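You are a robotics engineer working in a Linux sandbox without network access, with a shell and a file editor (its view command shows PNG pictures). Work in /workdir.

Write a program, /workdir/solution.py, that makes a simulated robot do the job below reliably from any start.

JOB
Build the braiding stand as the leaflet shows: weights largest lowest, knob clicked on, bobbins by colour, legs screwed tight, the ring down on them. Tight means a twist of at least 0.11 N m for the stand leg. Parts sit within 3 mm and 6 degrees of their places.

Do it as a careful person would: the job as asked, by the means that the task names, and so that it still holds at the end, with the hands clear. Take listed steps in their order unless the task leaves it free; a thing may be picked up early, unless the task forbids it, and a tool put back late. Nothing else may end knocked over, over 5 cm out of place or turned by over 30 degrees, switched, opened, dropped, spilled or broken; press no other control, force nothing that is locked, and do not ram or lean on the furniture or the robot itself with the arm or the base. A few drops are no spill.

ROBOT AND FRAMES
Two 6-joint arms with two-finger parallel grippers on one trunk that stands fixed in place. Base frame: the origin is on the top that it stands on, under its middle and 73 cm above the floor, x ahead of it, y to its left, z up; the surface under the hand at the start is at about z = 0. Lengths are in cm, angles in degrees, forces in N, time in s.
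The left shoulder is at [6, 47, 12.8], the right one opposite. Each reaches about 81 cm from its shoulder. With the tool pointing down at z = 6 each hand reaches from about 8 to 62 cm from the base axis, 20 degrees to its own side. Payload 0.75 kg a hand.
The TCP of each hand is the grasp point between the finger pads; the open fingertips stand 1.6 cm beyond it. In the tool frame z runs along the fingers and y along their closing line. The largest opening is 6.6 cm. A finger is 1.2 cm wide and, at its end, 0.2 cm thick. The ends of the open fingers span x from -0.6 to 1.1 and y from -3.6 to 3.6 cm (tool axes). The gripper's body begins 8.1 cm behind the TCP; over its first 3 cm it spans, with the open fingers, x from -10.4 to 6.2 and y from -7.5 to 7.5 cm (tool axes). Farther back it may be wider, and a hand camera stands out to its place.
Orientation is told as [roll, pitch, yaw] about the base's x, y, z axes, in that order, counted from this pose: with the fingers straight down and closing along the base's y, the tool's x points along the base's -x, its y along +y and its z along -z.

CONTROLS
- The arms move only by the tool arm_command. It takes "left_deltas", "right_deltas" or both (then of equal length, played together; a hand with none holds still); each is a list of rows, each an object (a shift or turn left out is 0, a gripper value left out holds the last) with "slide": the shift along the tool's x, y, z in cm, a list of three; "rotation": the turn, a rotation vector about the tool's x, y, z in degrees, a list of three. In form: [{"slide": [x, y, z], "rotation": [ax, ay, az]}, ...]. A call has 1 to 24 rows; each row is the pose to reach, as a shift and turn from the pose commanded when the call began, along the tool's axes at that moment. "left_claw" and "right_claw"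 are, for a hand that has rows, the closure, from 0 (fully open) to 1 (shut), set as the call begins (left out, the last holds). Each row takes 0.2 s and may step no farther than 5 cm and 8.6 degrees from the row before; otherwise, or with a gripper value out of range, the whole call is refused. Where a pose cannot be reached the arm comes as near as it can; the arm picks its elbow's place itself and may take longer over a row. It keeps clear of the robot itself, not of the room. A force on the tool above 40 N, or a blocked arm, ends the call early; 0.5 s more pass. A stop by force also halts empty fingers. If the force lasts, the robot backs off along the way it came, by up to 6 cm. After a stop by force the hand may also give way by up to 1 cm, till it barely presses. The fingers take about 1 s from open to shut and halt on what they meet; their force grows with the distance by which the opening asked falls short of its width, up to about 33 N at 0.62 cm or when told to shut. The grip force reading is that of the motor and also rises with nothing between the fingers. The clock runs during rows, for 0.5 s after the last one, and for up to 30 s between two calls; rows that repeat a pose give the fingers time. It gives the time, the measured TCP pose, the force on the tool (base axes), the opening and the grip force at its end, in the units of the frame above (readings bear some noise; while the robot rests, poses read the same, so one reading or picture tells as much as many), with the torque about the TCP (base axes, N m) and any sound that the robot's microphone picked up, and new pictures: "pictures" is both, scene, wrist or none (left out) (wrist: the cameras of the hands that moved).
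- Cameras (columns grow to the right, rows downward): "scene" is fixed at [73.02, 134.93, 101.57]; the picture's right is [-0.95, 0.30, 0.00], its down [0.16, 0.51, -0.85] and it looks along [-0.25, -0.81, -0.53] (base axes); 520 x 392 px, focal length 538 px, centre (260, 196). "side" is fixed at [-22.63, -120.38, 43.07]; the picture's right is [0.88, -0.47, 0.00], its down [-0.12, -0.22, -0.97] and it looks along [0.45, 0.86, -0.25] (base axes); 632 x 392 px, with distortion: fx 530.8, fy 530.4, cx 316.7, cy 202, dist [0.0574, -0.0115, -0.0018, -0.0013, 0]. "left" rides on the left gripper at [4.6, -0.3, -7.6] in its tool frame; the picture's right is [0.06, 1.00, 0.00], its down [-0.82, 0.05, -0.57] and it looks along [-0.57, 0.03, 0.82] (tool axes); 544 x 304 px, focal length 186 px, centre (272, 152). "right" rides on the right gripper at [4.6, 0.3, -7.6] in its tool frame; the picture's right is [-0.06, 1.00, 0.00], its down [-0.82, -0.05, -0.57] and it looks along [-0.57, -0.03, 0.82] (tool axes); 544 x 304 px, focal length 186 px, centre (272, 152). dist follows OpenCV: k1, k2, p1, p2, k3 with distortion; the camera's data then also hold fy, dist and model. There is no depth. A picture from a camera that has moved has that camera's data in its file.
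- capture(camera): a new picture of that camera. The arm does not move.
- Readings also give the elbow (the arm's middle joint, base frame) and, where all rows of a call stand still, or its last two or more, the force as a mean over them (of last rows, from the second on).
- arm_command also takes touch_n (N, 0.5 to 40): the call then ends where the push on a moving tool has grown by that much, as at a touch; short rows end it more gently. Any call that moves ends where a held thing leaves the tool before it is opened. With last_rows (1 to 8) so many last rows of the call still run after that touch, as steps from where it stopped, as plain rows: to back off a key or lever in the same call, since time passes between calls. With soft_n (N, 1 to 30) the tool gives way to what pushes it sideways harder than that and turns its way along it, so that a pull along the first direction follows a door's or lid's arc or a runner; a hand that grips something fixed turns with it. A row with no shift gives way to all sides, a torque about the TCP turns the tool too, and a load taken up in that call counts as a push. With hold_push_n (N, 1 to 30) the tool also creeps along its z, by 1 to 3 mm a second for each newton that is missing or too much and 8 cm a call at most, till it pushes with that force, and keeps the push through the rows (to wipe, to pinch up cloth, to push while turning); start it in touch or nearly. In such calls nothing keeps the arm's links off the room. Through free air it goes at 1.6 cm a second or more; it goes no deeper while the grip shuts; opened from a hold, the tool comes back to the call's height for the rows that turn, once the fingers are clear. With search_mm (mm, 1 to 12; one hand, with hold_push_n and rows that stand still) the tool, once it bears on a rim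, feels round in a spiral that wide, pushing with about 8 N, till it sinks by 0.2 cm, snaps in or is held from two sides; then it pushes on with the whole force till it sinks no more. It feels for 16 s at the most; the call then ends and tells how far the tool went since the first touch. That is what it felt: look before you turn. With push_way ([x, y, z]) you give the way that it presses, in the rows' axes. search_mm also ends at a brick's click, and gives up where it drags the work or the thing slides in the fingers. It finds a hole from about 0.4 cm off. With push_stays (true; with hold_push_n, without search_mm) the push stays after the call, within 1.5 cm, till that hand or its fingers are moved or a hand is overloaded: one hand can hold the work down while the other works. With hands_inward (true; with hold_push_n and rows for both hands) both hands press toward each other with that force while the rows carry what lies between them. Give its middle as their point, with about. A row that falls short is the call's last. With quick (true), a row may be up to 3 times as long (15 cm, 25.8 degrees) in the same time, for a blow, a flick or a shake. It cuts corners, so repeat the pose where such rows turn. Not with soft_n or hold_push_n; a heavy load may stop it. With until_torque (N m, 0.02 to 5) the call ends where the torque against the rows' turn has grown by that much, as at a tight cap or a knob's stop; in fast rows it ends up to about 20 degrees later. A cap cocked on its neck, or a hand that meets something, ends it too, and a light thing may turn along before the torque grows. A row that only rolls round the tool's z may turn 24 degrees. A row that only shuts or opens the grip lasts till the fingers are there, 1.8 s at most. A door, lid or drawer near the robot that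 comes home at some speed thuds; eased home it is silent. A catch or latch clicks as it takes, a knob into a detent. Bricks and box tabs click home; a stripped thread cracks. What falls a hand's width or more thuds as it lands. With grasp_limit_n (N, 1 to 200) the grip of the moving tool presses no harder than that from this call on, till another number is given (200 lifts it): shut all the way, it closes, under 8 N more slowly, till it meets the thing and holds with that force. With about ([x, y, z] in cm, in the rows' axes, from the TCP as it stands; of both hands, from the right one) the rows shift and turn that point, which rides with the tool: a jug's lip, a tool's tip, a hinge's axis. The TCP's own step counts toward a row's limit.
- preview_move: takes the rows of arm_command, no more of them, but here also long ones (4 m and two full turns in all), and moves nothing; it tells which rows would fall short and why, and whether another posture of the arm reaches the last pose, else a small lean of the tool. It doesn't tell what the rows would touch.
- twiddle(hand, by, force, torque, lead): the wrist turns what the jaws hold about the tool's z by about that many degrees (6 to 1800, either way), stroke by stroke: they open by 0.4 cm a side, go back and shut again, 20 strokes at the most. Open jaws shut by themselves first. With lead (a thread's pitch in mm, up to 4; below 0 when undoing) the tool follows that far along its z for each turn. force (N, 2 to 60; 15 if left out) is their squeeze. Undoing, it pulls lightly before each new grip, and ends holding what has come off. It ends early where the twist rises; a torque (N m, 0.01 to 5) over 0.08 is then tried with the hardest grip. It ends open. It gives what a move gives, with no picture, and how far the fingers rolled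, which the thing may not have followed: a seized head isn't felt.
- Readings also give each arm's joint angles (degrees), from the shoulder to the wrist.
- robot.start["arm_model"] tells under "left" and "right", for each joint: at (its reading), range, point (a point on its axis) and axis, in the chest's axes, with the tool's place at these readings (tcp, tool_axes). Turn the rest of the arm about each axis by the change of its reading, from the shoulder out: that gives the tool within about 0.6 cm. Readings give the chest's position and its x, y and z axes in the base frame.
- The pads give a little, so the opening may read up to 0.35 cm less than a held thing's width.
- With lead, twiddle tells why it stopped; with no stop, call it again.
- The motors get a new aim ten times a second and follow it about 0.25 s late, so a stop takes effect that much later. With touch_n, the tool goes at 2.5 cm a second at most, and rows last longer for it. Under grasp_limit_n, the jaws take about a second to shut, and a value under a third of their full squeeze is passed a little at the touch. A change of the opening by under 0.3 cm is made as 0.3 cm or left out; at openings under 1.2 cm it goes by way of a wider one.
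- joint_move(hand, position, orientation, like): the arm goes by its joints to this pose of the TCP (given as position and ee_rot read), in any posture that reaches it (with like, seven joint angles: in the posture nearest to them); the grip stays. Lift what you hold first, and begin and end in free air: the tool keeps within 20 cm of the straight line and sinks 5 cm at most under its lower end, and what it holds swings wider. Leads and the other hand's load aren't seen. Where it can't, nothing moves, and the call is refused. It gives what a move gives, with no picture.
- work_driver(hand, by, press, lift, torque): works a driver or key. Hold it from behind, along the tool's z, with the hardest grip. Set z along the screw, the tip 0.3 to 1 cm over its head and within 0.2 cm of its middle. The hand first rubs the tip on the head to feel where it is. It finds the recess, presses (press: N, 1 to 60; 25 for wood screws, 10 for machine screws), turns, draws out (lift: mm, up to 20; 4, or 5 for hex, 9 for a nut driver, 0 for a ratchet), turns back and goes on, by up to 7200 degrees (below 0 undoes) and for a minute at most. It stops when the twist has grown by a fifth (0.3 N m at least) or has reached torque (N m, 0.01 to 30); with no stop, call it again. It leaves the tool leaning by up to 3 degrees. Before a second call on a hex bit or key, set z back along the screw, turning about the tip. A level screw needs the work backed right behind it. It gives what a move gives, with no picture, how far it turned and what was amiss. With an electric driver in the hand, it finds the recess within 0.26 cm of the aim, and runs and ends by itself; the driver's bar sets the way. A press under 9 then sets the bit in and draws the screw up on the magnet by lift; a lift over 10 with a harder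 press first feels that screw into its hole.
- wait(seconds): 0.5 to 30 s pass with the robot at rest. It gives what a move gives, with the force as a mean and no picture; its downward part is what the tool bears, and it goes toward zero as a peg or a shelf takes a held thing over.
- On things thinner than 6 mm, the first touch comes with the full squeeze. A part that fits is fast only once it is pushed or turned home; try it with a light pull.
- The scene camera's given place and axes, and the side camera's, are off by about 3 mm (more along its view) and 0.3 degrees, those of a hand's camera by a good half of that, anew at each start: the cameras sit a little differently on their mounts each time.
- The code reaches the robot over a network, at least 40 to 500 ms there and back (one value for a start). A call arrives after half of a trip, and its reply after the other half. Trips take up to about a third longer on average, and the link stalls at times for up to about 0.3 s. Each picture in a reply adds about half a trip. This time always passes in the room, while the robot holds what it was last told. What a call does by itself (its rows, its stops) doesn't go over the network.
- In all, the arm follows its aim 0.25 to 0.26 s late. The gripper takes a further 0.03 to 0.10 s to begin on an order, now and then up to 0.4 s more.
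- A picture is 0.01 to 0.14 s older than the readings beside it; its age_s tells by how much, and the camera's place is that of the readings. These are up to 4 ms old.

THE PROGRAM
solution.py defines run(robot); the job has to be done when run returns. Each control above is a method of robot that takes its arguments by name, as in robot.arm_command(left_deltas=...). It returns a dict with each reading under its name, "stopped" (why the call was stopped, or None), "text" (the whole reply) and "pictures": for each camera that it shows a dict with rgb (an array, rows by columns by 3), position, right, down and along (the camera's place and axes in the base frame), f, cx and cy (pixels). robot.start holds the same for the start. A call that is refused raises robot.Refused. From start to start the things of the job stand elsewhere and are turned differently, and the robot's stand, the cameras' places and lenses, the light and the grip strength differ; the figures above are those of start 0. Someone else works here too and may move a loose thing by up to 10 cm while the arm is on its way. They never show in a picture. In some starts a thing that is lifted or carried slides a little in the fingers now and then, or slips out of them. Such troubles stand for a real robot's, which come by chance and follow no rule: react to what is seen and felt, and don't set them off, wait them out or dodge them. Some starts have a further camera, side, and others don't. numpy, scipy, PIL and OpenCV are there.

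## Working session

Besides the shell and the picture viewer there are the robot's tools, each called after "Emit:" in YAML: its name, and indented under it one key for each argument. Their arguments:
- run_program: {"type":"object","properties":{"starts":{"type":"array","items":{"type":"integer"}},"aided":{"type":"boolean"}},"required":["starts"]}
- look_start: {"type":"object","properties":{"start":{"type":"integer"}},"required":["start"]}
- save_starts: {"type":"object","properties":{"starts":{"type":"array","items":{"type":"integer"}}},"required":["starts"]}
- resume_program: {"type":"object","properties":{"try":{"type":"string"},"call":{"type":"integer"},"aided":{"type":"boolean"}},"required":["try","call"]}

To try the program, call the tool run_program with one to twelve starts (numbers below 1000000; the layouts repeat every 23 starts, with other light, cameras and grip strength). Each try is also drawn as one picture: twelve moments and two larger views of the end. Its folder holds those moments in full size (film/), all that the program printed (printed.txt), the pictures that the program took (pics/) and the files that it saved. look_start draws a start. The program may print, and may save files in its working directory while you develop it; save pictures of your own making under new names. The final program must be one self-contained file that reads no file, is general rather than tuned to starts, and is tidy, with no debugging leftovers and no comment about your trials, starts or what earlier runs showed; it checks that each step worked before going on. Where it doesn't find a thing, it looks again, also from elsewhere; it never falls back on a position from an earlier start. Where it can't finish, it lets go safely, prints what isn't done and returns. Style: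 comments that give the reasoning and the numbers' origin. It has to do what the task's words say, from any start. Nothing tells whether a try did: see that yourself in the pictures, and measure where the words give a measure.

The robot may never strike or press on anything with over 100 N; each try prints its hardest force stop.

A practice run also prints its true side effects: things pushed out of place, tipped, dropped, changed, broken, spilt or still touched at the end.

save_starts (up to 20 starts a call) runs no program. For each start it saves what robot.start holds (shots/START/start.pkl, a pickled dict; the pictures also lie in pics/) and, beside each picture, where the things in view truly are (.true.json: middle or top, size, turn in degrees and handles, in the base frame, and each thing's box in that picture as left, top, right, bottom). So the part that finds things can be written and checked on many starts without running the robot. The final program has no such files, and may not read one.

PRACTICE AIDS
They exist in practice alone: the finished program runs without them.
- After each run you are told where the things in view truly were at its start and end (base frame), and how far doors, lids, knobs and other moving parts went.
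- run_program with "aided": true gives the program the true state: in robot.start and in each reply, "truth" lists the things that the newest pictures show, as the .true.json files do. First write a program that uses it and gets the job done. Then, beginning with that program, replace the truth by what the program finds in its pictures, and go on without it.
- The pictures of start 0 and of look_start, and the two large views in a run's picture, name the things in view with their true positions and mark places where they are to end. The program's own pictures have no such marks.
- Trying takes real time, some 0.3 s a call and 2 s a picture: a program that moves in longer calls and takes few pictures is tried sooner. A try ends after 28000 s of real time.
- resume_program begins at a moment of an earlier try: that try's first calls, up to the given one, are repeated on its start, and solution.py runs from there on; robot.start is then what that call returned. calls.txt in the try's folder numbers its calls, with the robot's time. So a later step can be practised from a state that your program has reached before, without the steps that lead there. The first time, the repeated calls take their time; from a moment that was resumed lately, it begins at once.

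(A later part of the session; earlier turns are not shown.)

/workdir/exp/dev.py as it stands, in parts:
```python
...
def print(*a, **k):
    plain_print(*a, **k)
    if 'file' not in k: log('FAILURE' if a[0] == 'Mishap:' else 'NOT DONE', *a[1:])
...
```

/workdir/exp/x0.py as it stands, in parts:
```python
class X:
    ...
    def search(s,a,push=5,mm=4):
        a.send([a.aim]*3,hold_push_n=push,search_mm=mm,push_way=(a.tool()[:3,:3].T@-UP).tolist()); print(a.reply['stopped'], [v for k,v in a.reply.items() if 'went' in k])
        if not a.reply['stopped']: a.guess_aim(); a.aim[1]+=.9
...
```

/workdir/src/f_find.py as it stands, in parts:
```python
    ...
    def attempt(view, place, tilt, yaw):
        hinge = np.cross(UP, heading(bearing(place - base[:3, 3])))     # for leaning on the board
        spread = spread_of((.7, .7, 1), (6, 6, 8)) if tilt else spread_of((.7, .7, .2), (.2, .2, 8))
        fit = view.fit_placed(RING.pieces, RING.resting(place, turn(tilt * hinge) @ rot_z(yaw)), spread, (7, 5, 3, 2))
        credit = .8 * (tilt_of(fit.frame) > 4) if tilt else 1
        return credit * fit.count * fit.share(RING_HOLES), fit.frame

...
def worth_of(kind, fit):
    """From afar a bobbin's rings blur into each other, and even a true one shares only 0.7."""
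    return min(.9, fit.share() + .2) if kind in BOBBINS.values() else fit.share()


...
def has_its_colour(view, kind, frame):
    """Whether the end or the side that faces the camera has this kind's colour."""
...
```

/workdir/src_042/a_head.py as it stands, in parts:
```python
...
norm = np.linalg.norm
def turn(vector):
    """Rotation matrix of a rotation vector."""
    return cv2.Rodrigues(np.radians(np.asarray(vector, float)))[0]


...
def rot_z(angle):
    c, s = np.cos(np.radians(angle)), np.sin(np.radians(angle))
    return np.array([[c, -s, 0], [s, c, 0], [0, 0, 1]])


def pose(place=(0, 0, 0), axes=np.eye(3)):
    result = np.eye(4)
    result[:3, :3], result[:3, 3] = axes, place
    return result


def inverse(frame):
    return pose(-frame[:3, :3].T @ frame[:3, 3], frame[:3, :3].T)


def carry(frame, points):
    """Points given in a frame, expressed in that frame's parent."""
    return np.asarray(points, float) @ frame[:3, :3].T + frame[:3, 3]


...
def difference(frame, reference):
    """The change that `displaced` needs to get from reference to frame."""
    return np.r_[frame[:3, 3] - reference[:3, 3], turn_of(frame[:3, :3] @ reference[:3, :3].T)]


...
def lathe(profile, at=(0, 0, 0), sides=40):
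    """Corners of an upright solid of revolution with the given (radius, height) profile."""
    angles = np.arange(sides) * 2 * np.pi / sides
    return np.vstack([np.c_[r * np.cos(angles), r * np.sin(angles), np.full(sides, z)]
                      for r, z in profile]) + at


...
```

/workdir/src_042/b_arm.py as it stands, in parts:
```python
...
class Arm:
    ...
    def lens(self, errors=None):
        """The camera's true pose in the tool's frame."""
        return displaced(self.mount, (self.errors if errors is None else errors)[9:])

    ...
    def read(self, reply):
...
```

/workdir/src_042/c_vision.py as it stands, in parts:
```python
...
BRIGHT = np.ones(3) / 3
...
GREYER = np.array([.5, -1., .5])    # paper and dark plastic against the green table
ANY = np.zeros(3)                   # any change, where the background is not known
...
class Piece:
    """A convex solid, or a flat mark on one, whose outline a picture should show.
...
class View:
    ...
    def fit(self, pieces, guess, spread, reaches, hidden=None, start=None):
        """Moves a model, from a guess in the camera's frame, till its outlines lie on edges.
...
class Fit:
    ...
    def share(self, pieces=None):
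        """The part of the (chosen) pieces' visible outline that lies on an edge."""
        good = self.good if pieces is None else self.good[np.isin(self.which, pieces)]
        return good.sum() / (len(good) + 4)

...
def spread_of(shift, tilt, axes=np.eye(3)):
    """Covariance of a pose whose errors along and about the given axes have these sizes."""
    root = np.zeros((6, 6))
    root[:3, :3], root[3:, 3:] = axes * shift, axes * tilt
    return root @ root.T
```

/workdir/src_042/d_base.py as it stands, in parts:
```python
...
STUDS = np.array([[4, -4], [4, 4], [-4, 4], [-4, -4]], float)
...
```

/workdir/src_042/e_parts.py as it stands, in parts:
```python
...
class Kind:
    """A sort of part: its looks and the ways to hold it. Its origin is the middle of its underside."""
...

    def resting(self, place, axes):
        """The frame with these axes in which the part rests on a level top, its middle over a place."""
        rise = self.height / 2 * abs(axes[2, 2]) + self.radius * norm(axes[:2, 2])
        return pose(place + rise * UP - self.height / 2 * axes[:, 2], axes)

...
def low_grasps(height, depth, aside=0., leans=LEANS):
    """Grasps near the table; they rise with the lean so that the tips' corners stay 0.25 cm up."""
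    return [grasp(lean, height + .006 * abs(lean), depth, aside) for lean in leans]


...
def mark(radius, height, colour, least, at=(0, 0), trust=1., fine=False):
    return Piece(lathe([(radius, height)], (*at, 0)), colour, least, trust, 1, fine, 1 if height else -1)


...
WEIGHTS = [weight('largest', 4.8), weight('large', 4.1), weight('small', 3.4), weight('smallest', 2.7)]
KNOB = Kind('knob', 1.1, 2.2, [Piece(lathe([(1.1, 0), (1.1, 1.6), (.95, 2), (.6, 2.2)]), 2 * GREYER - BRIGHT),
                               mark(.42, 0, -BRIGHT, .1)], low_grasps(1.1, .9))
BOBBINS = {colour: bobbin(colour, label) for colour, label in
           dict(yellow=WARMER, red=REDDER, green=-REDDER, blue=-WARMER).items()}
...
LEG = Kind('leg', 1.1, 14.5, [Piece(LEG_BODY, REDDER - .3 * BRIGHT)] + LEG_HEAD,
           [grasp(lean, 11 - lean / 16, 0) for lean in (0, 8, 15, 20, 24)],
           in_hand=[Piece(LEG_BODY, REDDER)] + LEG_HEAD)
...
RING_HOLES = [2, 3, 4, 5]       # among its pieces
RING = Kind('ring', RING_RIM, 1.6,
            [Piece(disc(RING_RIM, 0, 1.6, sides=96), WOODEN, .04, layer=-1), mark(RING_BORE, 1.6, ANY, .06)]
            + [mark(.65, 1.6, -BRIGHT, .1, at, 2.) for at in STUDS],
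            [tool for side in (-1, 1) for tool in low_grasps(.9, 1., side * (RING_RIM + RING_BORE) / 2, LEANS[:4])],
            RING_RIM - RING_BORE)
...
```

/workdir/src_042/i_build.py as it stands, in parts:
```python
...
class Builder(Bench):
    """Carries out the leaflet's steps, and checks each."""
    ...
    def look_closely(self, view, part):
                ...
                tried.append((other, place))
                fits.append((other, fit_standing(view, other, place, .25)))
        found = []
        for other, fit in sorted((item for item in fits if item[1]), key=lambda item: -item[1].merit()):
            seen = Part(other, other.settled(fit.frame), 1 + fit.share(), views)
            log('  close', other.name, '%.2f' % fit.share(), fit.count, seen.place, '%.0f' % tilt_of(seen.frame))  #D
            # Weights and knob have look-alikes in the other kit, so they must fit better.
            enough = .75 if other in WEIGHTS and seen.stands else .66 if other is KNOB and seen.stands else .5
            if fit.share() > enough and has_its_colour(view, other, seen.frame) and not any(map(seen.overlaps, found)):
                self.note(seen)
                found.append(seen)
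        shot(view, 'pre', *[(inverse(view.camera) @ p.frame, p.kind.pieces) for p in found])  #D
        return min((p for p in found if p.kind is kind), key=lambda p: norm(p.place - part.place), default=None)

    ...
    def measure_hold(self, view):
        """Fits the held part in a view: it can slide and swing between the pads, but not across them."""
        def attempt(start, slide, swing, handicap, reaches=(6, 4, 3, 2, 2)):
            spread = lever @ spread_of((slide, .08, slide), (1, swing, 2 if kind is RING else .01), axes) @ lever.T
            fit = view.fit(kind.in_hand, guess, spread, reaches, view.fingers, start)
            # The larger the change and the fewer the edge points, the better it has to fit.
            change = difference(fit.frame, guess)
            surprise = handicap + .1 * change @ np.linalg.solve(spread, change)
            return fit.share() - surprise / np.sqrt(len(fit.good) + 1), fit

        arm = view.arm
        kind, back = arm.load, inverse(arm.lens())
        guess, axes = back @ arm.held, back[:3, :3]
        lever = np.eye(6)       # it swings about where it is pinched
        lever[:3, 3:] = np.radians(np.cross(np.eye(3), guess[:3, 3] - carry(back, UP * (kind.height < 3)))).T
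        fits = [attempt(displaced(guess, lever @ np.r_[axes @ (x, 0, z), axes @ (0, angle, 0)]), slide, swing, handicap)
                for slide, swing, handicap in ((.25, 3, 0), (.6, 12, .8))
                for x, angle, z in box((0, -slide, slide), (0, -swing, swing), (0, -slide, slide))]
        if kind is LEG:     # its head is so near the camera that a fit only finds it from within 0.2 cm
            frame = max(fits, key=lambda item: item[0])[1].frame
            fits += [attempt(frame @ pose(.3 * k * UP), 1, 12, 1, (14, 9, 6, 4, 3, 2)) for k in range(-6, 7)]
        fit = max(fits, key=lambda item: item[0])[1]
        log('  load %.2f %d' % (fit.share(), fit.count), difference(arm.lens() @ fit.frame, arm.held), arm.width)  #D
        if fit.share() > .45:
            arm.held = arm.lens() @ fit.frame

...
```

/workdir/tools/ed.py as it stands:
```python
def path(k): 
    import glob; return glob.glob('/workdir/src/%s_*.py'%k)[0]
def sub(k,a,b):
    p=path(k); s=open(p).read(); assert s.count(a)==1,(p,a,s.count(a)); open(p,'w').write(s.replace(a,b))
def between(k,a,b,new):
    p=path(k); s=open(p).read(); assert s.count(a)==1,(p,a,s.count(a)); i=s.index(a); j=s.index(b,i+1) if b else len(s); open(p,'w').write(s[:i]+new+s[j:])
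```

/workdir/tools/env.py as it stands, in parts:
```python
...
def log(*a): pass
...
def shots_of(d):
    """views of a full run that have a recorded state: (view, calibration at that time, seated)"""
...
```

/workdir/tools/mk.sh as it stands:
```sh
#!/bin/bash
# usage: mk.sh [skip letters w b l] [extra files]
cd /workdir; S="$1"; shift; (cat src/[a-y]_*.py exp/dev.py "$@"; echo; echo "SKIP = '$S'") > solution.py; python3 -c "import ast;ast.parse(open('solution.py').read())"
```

```bash
cd /workdir && cat > /tmp/e.py <<'E'
exec(open('/workdir/tools/ed.py').read())
sub('e','''KNOB = Kind('knob', 1.1, 2.2, [Piece(lathe([(1.1, 0), (1.1, 1.6), (.95, 2), (.6, 2.2)]), 2 * GREYER - BRIGHT),
                               mark(.42, 0, -BRIGHT, .1)], low_grasps(1.1, .9))
''','''KNOB_LOOKS = [Piece(lathe([(1.1, 0), (1.1, 1.6), (.92, 2.05), (.55, 2.2)]), 2 * GREYER - BRIGHT),
              mark(.42, 0, -BRIGHT, .1)]
# The dark fingers hide the dark knob's sides; then only the edge of its dome tells a swing from a slide.
KNOB = Kind('knob', 1.1, 2.2, KNOB_LOOKS, low_grasps(1.1, .9), in_hand=KNOB_LOOKS + [mark(.92, 2.05, ANY, .08)])
''')
sub('e','''    def resting(self, place, axes):
''','''    def agreement(self, fit):
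        """How well a picture bears a fit out. In full sun the ring's rim burns out, but its holes stay dark."""
        return max(fit.share(), fit.share(RING_HOLES)) if self is RING else fit.share()

    def resting(self, place, axes):
''')
sub('f','''if kind in BOBBINS.values() else fit.share()
''','''if kind in BOBBINS.values() else kind.agreement(fit)
''')
sub('i','''            if fit.share() > enough and has_its_colour(view, other, seen.frame) and not any(map(seen.overlaps, found)):
''','''            plausible = other.agreement(fit) > enough and has_its_colour(view, other, seen.frame)
            if plausible and not any(map(seen.overlaps, found)):
''')
sub('i','''        if fit.share() > .45:
            arm.held''','''        if kind.agreement(fit) > .45:
            arm.held''')
E
python3 /tmp/e.py && cat > tools/t93.py <<'E'
exec(open('/workdir/tools/env.py').read())
ds=[d for d in sorted(glob.glob('runs/0[45]*_start*')) if d[5:8] in ('042','051')]
for d in ds:
    s=d[5:]
    for v,C,seated in shots_of(d):
        if v.tag=='load' and v.arm.load is RING:
            f=v.fit(RING.pieces,inverse(v.arm.lens())@v.arm.held,spread_of((.1,)*3,.5),(2,2),v.fingers)
            s+=' %.2f/%.2f'%(f.share(),f.share(RING_HOLES))
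    L=[l.split()[3] for l in open(d+'/log.txt') if 'close ring' in l]
    print(s,'| close',*L)
E
python3 tools/t93.py
```

```text
042_start160 0.73/0.95 0.73/0.95 0.71/0.95 | close 0.82
042_start161 0.71/0.72 0.74/0.72 0.75/0.75 | close 0.85
042_start162 0.55/0.92 0.57/0.92 0.58/0.95 | close 0.81
042_start163 0.72/0.79 0.73/0.78 0.71/0.80 | close 0.83
042_start164 0.72/0.57 0.74/0.62 0.73/0.70 | close 0.82
042_start165 0.67/0.72 0.73/0.70 0.74/0.73 | close 0.78
042_start166 0.63/0.74 0.63/0.75 0.67/0.83 | close 0.79
042_start167 0.75/0.70 0.76/0.73 0.69/0.63 | close 0.82
042_start179 0.73/0.88 0.79/0.82 0.74/0.83 | close 0.82
042_start181 0.74/0.79 0.74/0.78 0.73/0.76 0.74/0.78 0.73/0.77 0.71/0.75 | close 0.81
042_start202 0.64/0.48 0.64/0.46 0.61/0.47 | close 0.69
042_start204 0.69/0.43 0.71/0.78 0.68/0.76 | close 0.83
051_start29 0.62/0.37 0.61/0.36 0.61/0.31 0.61/0.39 0.67/0.77 0.67/0.78 | close 0.85
051_start322 | close 0.49 0.45 0.47
051_start333 0.76/0.83 0.77/0.81 0.76/0.86 | close 0.87
051_start34 0.71/0.54 0.72/0.81 0.73/0.84 | close 0.90
051_start347 0.63/0.94 0.62/0.95 0.61/0.91 | close 0.86
051_start351 0.70/0.87 0.69/0.87 0.71/0.85 | close 0.83
051_start357 0.69/0.83 0.70/0.85 0.70/0.86 | close 0.94
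051_start373 0.68/0.78 0.67/0.75 0.67/0.79 | close 0.85
051_start374 0.56/0.49 0.69/0.74 0.69/0.72 | close 0.86 0.85
051_start381 0.77/0.84 0.73/0.68 0.65/0.87 | close 0.82
051_start385 0.75/0.90 0.77/0.95 0.71/0.95 | close 0.78
051_start392 0.62/0.87 0.62/0.89 0.71/0.94 | close 0.81
```

```bash
cd /workdir && awk '/INSTALL ring/{p=1} p' runs/051_start29/log.txt | grep -v "stance\|poise\|sink" | cut -c1-120 | head -40; python3 - <<'E'
import cv2,numpy as np,glob
t=[]
for d,ks in (('runs/051_start29/',(-6,-2)),('runs/042_start202/',(-3,)),('runs/051_start374/',(-3,))):
    fs=sorted(glob.glob(d+'s*_load.jpg'))
    for k in ks: t.append(cv2.imread(fs[k])[:420,150:950])
cv2.imwrite('view/a.png',np.vstack([np.hstack(t[:2]),np.hstack(t[2:])]))
E
```

```text
 771 INSTALL ring [ 0.   0.  15.2]
 771  move 0.5 relay 0.5 [40.92 24.14  0.35] 0
 771   left lean 8 [-41.89  20.6  102.97   6.29  50.22 -30.99] [-60.54  29.59  58.24  -5.42  89.11  59.31]
 772   route 0.0 1
 775   base 0.95 82 [ 0.01 -0.05 -0.04  0.01  0.09 -0.12]
 775   route 0.7 4
 778   close ring 0.85 329 [40.75 24.24  0.15] 0
 783  grip 5.50 [-0.13  0.    0.1   0.   -0.63  0.24]
 784   route 1.0 2
 787   load 0.62 186 [ 0.57  0.01 -0.05 -0.32 -0.43 -1.71] 5.5
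 787   base 0.88 28 [ 0. -0. -0. -0. -0.  0.]
 789   load 0.62 185 [-0.   -0.01 -0.01  0.15 -0.13  0.2 ] 5.5
 789   base 0.89 31 [-0.    0.    0.    0.    0.   -0.01]
 791  peck [-0. -0.] [ 0.03 -0.09]
 793  missed [ 0.03 -0.05  1.45]
 795   load 0.61 184 [-0.02 -0.   -0.   -0.09 -0.62  0.19] 5.5
 795   base 0.88 29 [ 0.01 -0.   -0.   -0.   -0.01  0.01]
 797  peck [-0.04  0.04] [ 0.05 -0.05]
 799  missed [ 0.07 -0.03  1.43]
 801   load 0.61 186 [-0.03  0.01 -0.   -0.23 -0.94 -0.12] 5.5
 801   base 0.88 29 [ 0.01 -0.01 -0.    0.   -0.02  0.02]
 805  peck [-0.08  0.08] [-0.08  0.1 ]
 809  missed [-0.02  0.11  1.3 ]
 811   load 0.68 198 [-0.04  0.04 -0.17 -0.67 -0.64 -2.3 ] 5.5
 811   base 0.88 28 [ 0.02 -0.01 -0.01  0.   -0.03  0.04]
 814  peck [-0.12 -0.08] [-0.17  0.01]
 823   load 0.68 195 [-0.   -0.   -0.04 -0.29  0.32 -0.17] 5.5
 823   base 0.90 35 [ 0.01  0.02  0.01  0.   -0.03  0.03]
 823  seat [-0.03  0.09  0.22] 
 826   route 0.0 1
 835    press 18.390095048020267 [-6.9 11.3  4.7] 
 836    press 18.38491706537425 [ 1.7 -3.5 16.8] 
 838  push -0.06 
 838   route 0.2 2
 840 DONE
 840 real 1172 cpu 89
```

View /workdir/view/a.png

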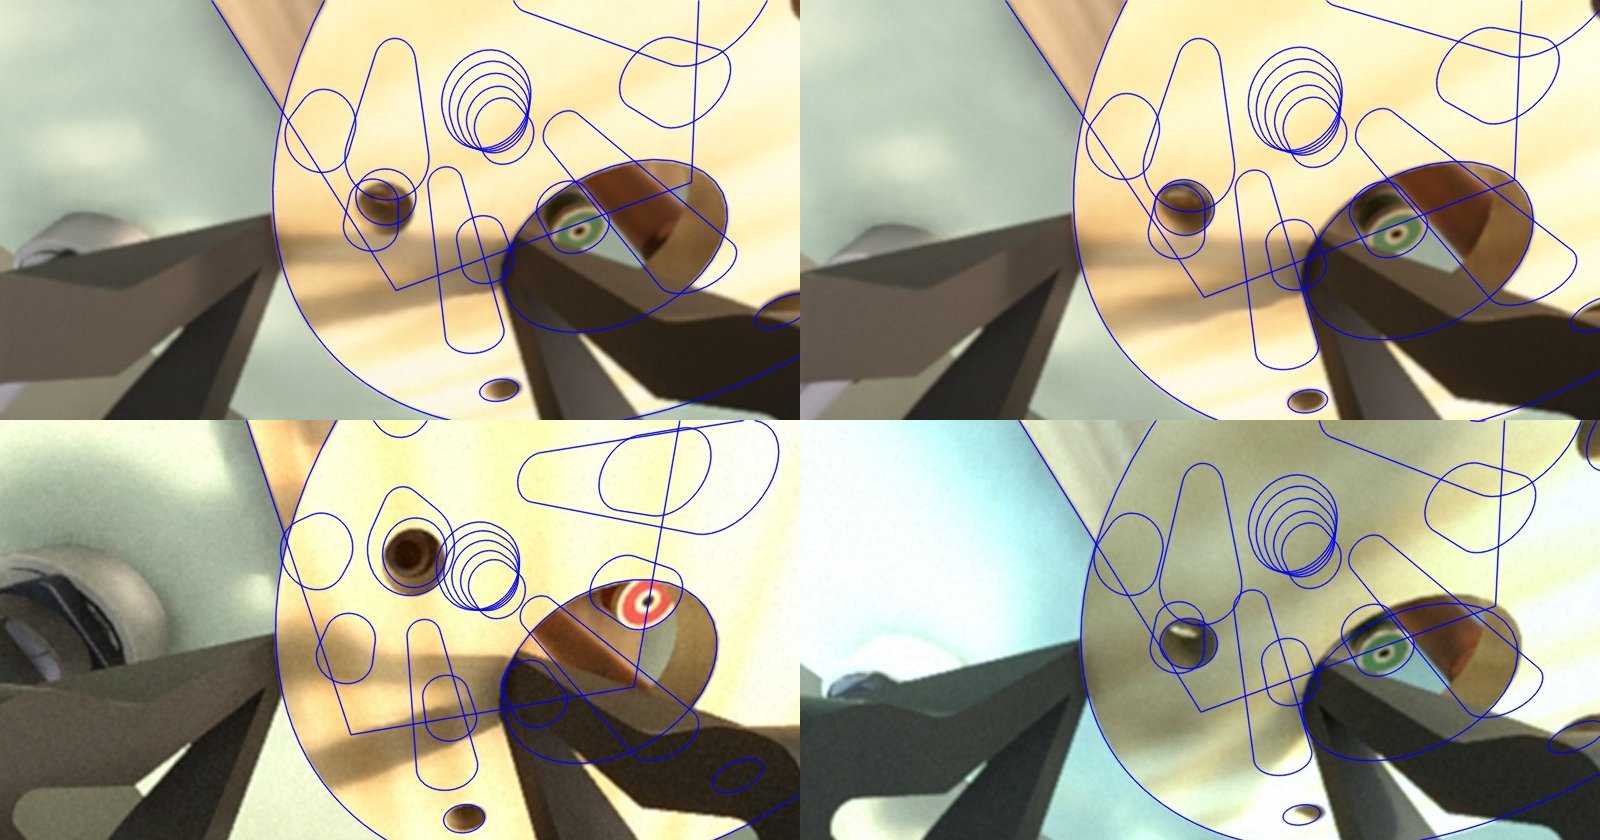

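```bash
cd /workdir && cat > /tmp/e.py <<'E'
exec(open('/workdir/tools/ed.py').read())
sub('i','''        if kind is LEG:     # its head is so near the camera that a fit only finds it from within 0.2 cm
            frame = max(fits, key=lambda item: item[0])[1].frame
''','''        frame = max(fits, key=lambda item: item[0])[1].frame
        if kind is RING:    # it turns by a few degrees as the fingers shut, which only its small holes show
            fits += [attempt(frame @ pose(axes=rot_z(angle)), .6, 3, 0) for angle in (-6, -4, -2, 2, 4, 6)]
        if kind is LEG:     # its head is so near the camera that a fit only finds it from within 0.2 cm
''')
sub('i','''(1, swing, 2 if kind is RING else .01)''','''(1, swing, 4 if kind is RING else .01)''')
E
python3 /tmp/e.py && cat > tools/t94.py <<'E'
exec(open('/workdir/tools/env.py').read())
import re
ds=[d for d in sorted(glob.glob('runs/0[45]*_start*')) if d[5:8] in ('040','041','042','051')]
for d in ds[int(sys.argv[1])::2]:
    L=open(d+'/log.txt').read(); vs=[]; s=d[5:]
    for v,C,seated in shots_of(d):
        if v.tag=='load' and v.arm.load is RING:
            if not vs:
                m=re.search(r'\n\s*%d   load \S+ \d+ \[(.*?)\]'%v.i,L); ch=np.array(m.group(1).split(),float)
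                after=v.arm.held; prior=pose(after[:3,3]-ch[:3],turn(-ch[3:])@after[:3,:3]); v.arm.held=prior
                Builder.measure_hold(None,v); new=v.arm.held
                sh=lambda h:(lambda f:'%.2f/%.2f'%(f.share(),f.share(RING_HOLES)))(v.fit(RING.pieces,inverse(v.arm.lens())@h,spread_of((.01,)*3,.02),(2,),v.fingers))
                s+=' old %s new %s ch %s'%(sh(after),sh(new),difference(new,prior)[[0,2,4,5]]); first=after
            vs.append(v.arm.held if vs else first)
    if vs: print(s,'turn vs last: old %.1f new %.1f'%(difference(first,vs[-1])[5],difference(new,vs[-1])[5]),flush=True)
E
(python3 tools/t94.py 0 > /tmp/a0 & python3 tools/t94.py 1 >/tmp/a1; wait); cat /tmp/a0 /tmp/a1 | cut -c10-
```

```text
136 old 0.70/0.85 new 0.69/0.82 ch [ 0.52  0.04 -0.36  2.7 ] turn vs last: old -0.7 new -0.8
138 old 0.70/0.94 new 0.70/0.94 ch [ 0.45 -0.12 -1.25  2.39] turn vs last: old -1.3 new -1.3
140 old 0.70/0.80 new 0.71/0.79 ch [ 0.61 -0.1   0.45 -4.3 ] turn vs last: old 0.2 new 0.2
142 old 0.67/0.87 new 0.67/0.75 ch [ 0.35  0.06 -0.06  1.79] turn vs last: old 0.4 new 0.8
144 old 0.69/0.81 new 0.70/0.80 ch [ 0.49 -0.02  0.27 -3.1 ] turn vs last: old 0.2 new 0.1
146 old 0.61/0.97 new 0.64/0.66 ch [ 0.33  0.03 -0.89  0.96] turn vs last: old -0.1 new -1.1
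148 old 0.76/0.95 new 0.80/0.75 ch [0.57 0.24 1.49 2.74] turn vs last: old -0.7 new 0.5
150 old 0.77/0.94 new 0.78/0.94 ch [ 0.38  0.18  1.31 -2.89] turn vs last: old 0.1 new 0.1
152 old 0.62/0.61 new 0.65/0.68 ch [ 0.13  0.   -0.28  0.77] turn vs last: old 0.9 new 1.6
154 old 0.73/0.78 new 0.72/0.77 ch [ 0.47  0.01  0.37 -3.13] turn vs last: old 0.3 new 0.3
156 old 0.67/0.76 new 0.68/0.76 ch [ 0.41  0.01  0.1  -2.4 ] turn vs last: old -0.1 new -0.1
158 old 0.53/0.77 new 0.54/0.77 ch [ 0.24 -0.07  1.21  0.87] turn vs last: old -1.3 new -1.3
160 old 0.74/0.95 new 0.74/0.95 ch [ 0.53  0.24 -0.24  2.87] turn vs last: old -0.1 new -0.1
162 old 0.58/0.95 new 0.58/0.95 ch [ 0.23 -0.05  0.61  1.58] turn vs last: old -0.1 new -0.1
164 old 0.72/0.57 new 0.73/0.54 ch [ 0.09  0.02 -0.72  0.17] turn vs last: old -0.2 new 0.1
166 old 0.63/0.74 new 0.65/0.76 ch [ 0.31  0.1  -0.05 -0.77] turn vs last: old 0.5 new 0.5
179 old 0.76/0.90 new 0.78/0.85 ch [ 0.48  0.01 -0.17 -3.44] turn vs last: old 0.0 new 0.1
202 old 0.63/0.49 new 0.62/0.49 ch [ 0.37  0.01 -1.08 -1.75] turn vs last: old 0.9 new 0.9
29 old 0.63/0.37 new 0.63/0.61 ch [ 0.57 -0.05 -0.09 -4.13] turn vs last: old 2.2 new -0.2
333 old 0.76/0.83 new 0.76/0.79 ch [ 0.38 -0.05  0.28 -2.52] turn vs last: old -0.0 new -0.1
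347 old 0.62/0.94 new 0.62/0.94 ch [ 0.34 -0.08 -1.42  1.36] turn vs last: old 0.2 new 0.2
357 old 0.70/0.86 new 0.73/0.56 ch [ 0.37  0.08 -1.18 -2.72] turn vs last: old 0.2 new -0.7
374 old 0.57/0.49 new 0.72/0.71 ch [ 0.59 -0.09  0.17 -5.09] turn vs last: old 1.6 new 0.0
385 old 0.76/0.91 new 0.76/0.91 ch [ 0.22  0.27 -1.16  2.13] turn vs last: old -0.3 new -0.3
137 old 0.66/0.95 new 0.66/0.95 ch [ 0.52 -0.01  1.64  3.08] turn vs last: old -0.6 new -0.5
139 old 0.70/0.97 new 0.70/0.79 ch [ 0.48 -0.08  0.82  3.09] turn vs last: old -0.2 new 0.2
141 old 0.75/0.60 new 0.75/0.60 ch [ 0.12  0.   -0.7  -0.18] turn vs last: old -1.4 new -1.4
143 old 0.71/0.63 new 0.71/0.63 ch [ 0.55  0.01 -0.45 -2.47] turn vs last: old -0.2 new -0.2
145 old 0.76/0.59 new 0.77/0.58 ch [ 0.12  0.04 -1.03 -0.28] turn vs last: old -0.2 new -0.1
147 old 0.61/0.70 new 0.64/0.62 ch [ 0.29  0.06 -0.12 -0.63] turn vs last: old 0.0 new 0.3
149 old 0.73/0.89 new 0.73/0.87 ch [ 0.48 -0.04 -0.02 -3.15] turn vs last: old 0.4 new 0.3
151 old 0.75/0.83 new 0.77/0.55 ch [ 0.41  0.04 -0.4   2.74] turn vs last: old -1.5 new -0.3
153 old 0.71/0.72 new 0.73/0.52 ch [ 0.25 -0.06  0.26 -1.38] turn vs last: old 0.8 new 1.3
155 old 0.73/0.40 new 0.72/0.38 ch [ 0.52  0.   -0.29  2.05] turn vs last: old -0.3 new -0.6
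157 old 0.72/0.48 new 0.71/0.75 ch [ 0.62 -0.02  0.42 -5.43] turn vs last: old 1.1 new -0.1
159 old 0.74/0.96 new 0.73/0.96 ch [ 0.54  0.   -0.59  2.42] turn vs last: old -0.2 new -0.2
161 old 0.71/0.72 new 0.72/0.72 ch [ 0.43 -0.09 -0.02  1.93] turn vs last: old 0.4 new 0.4
163 old 0.72/0.79 new 0.76/0.61 ch [ 0.42 -0.07 -0.44 -3.79] turn vs last: old 0.1 new -0.5
165 old 0.67/0.72 new 0.67/0.72 ch [ 0.35  0.08 -0.51  3.72] turn vs last: old -0.7 new -0.6
167 old 0.73/0.68 new 0.76/0.75 ch [ 0.48 -0.09  0.4  -2.45] turn vs last: old 0.3 new -0.0
181 old 0.74/0.80 new 0.75/0.80 ch [ 0.57 -0.14  0.25 -3.5 ] turn vs last: old 0.1 new -0.0
204 old 0.69/0.42 new 0.70/0.44 ch [ 0.68 -0.03 -0.78 -2.85] turn vs last: old 1.7 new 1.7
34 old 0.72/0.53 new 0.71/0.53 ch [ 0.36  0.39 -0.99 -4.3 ] turn vs last: old 0.7 new 0.7
351 old 0.70/0.87 new 0.72/0.87 ch [ 0.15 -0.01  0.06 -0.16] turn vs last: old 0.4 new 0.5
373 old 0.69/0.77 new 0.68/0.77 ch [ 0.06 -0.   -0.35  0.68] turn vs last: old 1.1 new 1.1
381 old 0.77/0.85 new 0.79/0.59 ch [ 0.37 -0.05 -0.43  1.99] turn vs last: old 0.8 new 1.9
392 old 0.62/0.86 new 0.65/0.52 ch [ 0.29 -0.01 -0.61  1.32] turn vs last: old -1.1 new -0.5
```

```bash
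cd /workdir && cat > /tmp/e.py <<'E'
exec(open('/workdir/tools/ed.py').read())
sub('e','''        """How well a picture bears a fit out. In full sun the ring's rim burns out, but its holes stay dark."""
        return max(fit.share(), fit.share(RING_HOLES)) if self is RING else fit.share()
''','''        """How well a picture bears a fit out. The ring's holes count for half: they stay dark in full sun."""
        return (fit.share() + fit.share(RING_HOLES)) / 2 if self is RING else fit.share()
''')
sub('f','''else kind.agreement(fit)
''','''else fit.share()
''')
sub('i','''            return fit.share() - surprise''','''            return kind.agreement(fit) - surprise''')
E
python3 /tmp/e.py; (python3 tools/t94.py 0 > /tmp/a0 & python3 tools/t94.py 1 >/tmp/a1; wait); cat /tmp/a0 /tmp/a1 | cut -c10- | sed 's/ch .*turn vs last://' | paste - -
```

```text
136 old 0.70/0.85 new 0.70/0.85  old -0.7 new -0.7	138 old 0.70/0.94 new 0.70/0.94  old -1.3 new -1.3
140 old 0.70/0.80 new 0.58/0.93  old 0.2 new 0.7	142 old 0.67/0.87 new 0.67/0.88  old 0.4 new 0.2
144 old 0.69/0.81 new 0.61/0.96  old 0.2 new -0.2	146 old 0.61/0.97 new 0.60/0.97  old -0.1 new -0.1
148 old 0.76/0.95 new 0.76/0.95  old -0.7 new -0.6	150 old 0.77/0.94 new 0.78/0.94  old 0.1 new 0.1
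152 old 0.62/0.61 new 0.59/0.93  old 0.9 new 0.7	154 old 0.73/0.78 new 0.60/0.95  old 0.3 new 0.8
156 old 0.67/0.76 new 0.57/0.96  old -0.1 new 0.5	158 old 0.53/0.77 new 0.52/0.97  old -1.3 new -1.4
160 old 0.74/0.95 new 0.73/0.95  old -0.1 new -0.0	162 old 0.58/0.95 new 0.58/0.95  old -0.1 new -0.1
164 old 0.72/0.57 new 0.70/0.97  old -0.2 new -0.1	166 old 0.63/0.74 new 0.56/0.93  old 0.5 new -0.4
179 old 0.76/0.90 new 0.73/0.94  old 0.0 new 0.9	202 old 0.63/0.49 new 0.56/0.91  old 0.9 new 0.2
29 old 0.63/0.37 new 0.50/0.88  old 2.2 new 0.7	333 old 0.76/0.83 new 0.76/0.83  old -0.0 new -0.0
347 old 0.62/0.94 new 0.62/0.94  old 0.2 new 0.2	357 old 0.70/0.86 new 0.70/0.86  old 0.2 new 0.2
374 old 0.57/0.49 new 0.71/0.71  old 1.6 new 0.1	385 old 0.76/0.91 new 0.76/0.91  old -0.3 new -0.3
137 old 0.66/0.95 new 0.65/0.95  old -0.6 new -0.4	139 old 0.70/0.97 new 0.70/0.97  old -0.2 new -0.2
141 old 0.75/0.60 new 0.71/0.97  old -1.4 new -1.2	143 old 0.71/0.63 new 0.54/0.90  old -0.2 new -1.2
145 old 0.76/0.59 new 0.71/0.95  old -0.2 new 0.1	147 old 0.61/0.70 new 0.55/0.92  old 0.0 new -0.6
149 old 0.73/0.89 new 0.69/0.94  old 0.4 new 1.0	151 old 0.75/0.83 new 0.73/0.87  old -1.5 new -0.6
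153 old 0.71/0.72 new 0.62/0.91  old 0.8 new 1.3	155 old 0.73/0.40 new 0.68/0.95  old -0.3 new 0.1
157 old 0.72/0.48 new 0.67/0.80  old 1.1 new 0.2	159 old 0.74/0.96 new 0.73/0.96  old -0.2 new -0.2
161 old 0.71/0.72 new 0.61/0.91  old 0.4 new 1.1	163 old 0.72/0.79 new 0.65/0.95  old 0.1 new 0.4
165 old 0.67/0.72 new 0.55/0.95  old -0.7 new -3.3	167 old 0.73/0.68 new 0.75/0.73  old 0.3 new -0.2
181 old 0.74/0.80 new 0.69/0.97  old 0.1 new 0.6	204 old 0.69/0.42 new 0.65/0.97  old 1.7 new 0.6
34 old 0.72/0.53 new 0.69/0.69  old 0.7 new -0.0	351 old 0.70/0.87 new 0.70/0.87  old 0.4 new 0.4
373 old 0.69/0.77 new 0.63/0.97  old 1.1 new 0.4	381 old 0.77/0.85 new 0.74/0.86  old 0.8 new 1.8
392 old 0.62/0.86 new 0.60/0.90  old -1.1 new -0.7	
```

```bash
cd /workdir && cat > tools/t95.py <<'E'
exec(open('/workdir/tools/env.py').read())
import re
ds=[d for d in sorted(glob.glob('runs/0[45]*_start*')) if d[5:8] in ('040','041','042','051')]
H=np.c_[STUDS,np.zeros(4)]
for d in ds[int(sys.argv[1])::2]:
    L=open(d+'/log.txt').read(); s=d[14:]
    for v,C,seated in shots_of(d):
        if v.tag=='load' and v.arm.load is RING:
            m=re.search(r'\n\s*%d   load \S+ \d+ \[(.*?)\]'%v.i,L); ch=np.array(m.group(1).split(),float)
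            after=v.arm.held; prior=pose(after[:3,3]-ch[:3],turn(-ch[3:])@after[:3,:3])
            s+=' m%d'%L[m.start():].count(' missed')
            for w in (0,.15,.3,.5):
                Kind.agreement=lambda k,f:(1-w)*f.share()+w*f.share(RING_HOLES)
                v.arm.held=prior; Builder.measure_hold(None,v); new=v.arm.held
                s+=' %.2f'%norm((carry(inverse(after)@new,H)-H)[:,:2],axis=1).max()
            print(s,flush=True); break
E
(python3 tools/t95.py 0 > /tmp/a0 & python3 tools/t95.py 1 >/tmp/a1; wait); cat /tmp/a0 /tmp/a1 | paste - - - -
```

```text
136 m0 0.02 0.00 0.00 0.00	138 m0 0.00 0.00 0.00 0.00	140 m0 0.00 0.00 0.18 0.18	142 m0 0.05 0.02 0.02 0.02
144 m0 0.02 0.02 0.01 0.12	146 m0 0.15 0.00 0.00 0.00	148 m0 0.11 0.11 0.01 0.01	150 m0 0.01 0.01 0.01 0.01
152 m0 0.08 0.14 0.14 0.13	154 m0 0.00 0.00 0.00 0.15	156 m0 0.00 0.00 0.00 0.15	158 m0 0.00 0.09 0.09 0.09
160 m0 0.00 0.00 0.00 0.02	162 m0 0.00 0.00 0.00 0.00	164 m0 0.03 0.11 0.11 0.11	166 m0 0.01 0.01 0.18 0.18
179 m0 0.04 0.04 0.04 0.11	202 m0 0.00 0.15 0.15 0.15	29 m3 0.24 0.25 0.25 0.25	333 m0 0.01 0.01 0.00 0.00
347 m0 0.00 0.00 0.00 0.00	357 m0 0.10 0.00 0.00 0.00	374 m0 0.30 0.29 0.29 0.29	385 m0 0.00 0.00 0.00 0.00
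137 m0 0.00 0.00 0.00 0.04	139 m0 0.10 0.00 0.00 0.00	141 m0 0.00 0.11 0.11 0.11	143 m0 0.00 0.00 0.10 0.24
145 m0 0.02 0.02 0.12 0.12	147 m0 0.06 0.06 0.16 0.16	149 m0 0.01 0.01 0.01 0.10	151 m0 0.13 0.17 0.17 0.17
153 m0 0.05 0.02 0.02 0.18	155 m0 0.03 0.14 0.14 0.14	157 m0 0.12 0.11 0.11 0.11	159 m0 0.00 0.00 0.00 0.00
161 m0 0.00 0.00 0.01 0.17	163 m0 0.08 0.08 0.01 0.14	165 m0 0.00 0.00 0.00 0.27	167 m0 0.05 0.05 0.07 0.07
181 m3 0.02 0.02 0.14 0.14	204 m0 0.01 0.22 0.22 0.22	34 m0 0.01 0.01 0.10 0.10	351 m0 0.03 0.00 0.00 0.00
373 m0 0.00 0.00 0.15 0.15	381 m0 0.12 0.20 0.20 0.20	392 m0 0.14 0.01 0.01 0.07	
```

```bash
cd /workdir && cat > /tmp/e.py <<'E'
exec(open('/workdir/tools/ed.py').read())
sub('e','''        """How well a picture bears a fit out. The ring's holes count for half: they stay dark in full sun."""
        return (fit.share() + fit.share(RING_HOLES)) / 2 if self is RING else fit.share()
''','''        """How well a picture bears a fit out. The ring's holes count extra: in full sun its rim burns out."""
        return .7 * fit.share() + .3 * fit.share(RING_HOLES) if self is RING else fit.share()
''')
E
python3 /tmp/e.py; tools/mk.sh '' ; cp -r src src_052
```

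```text
(no output)
```

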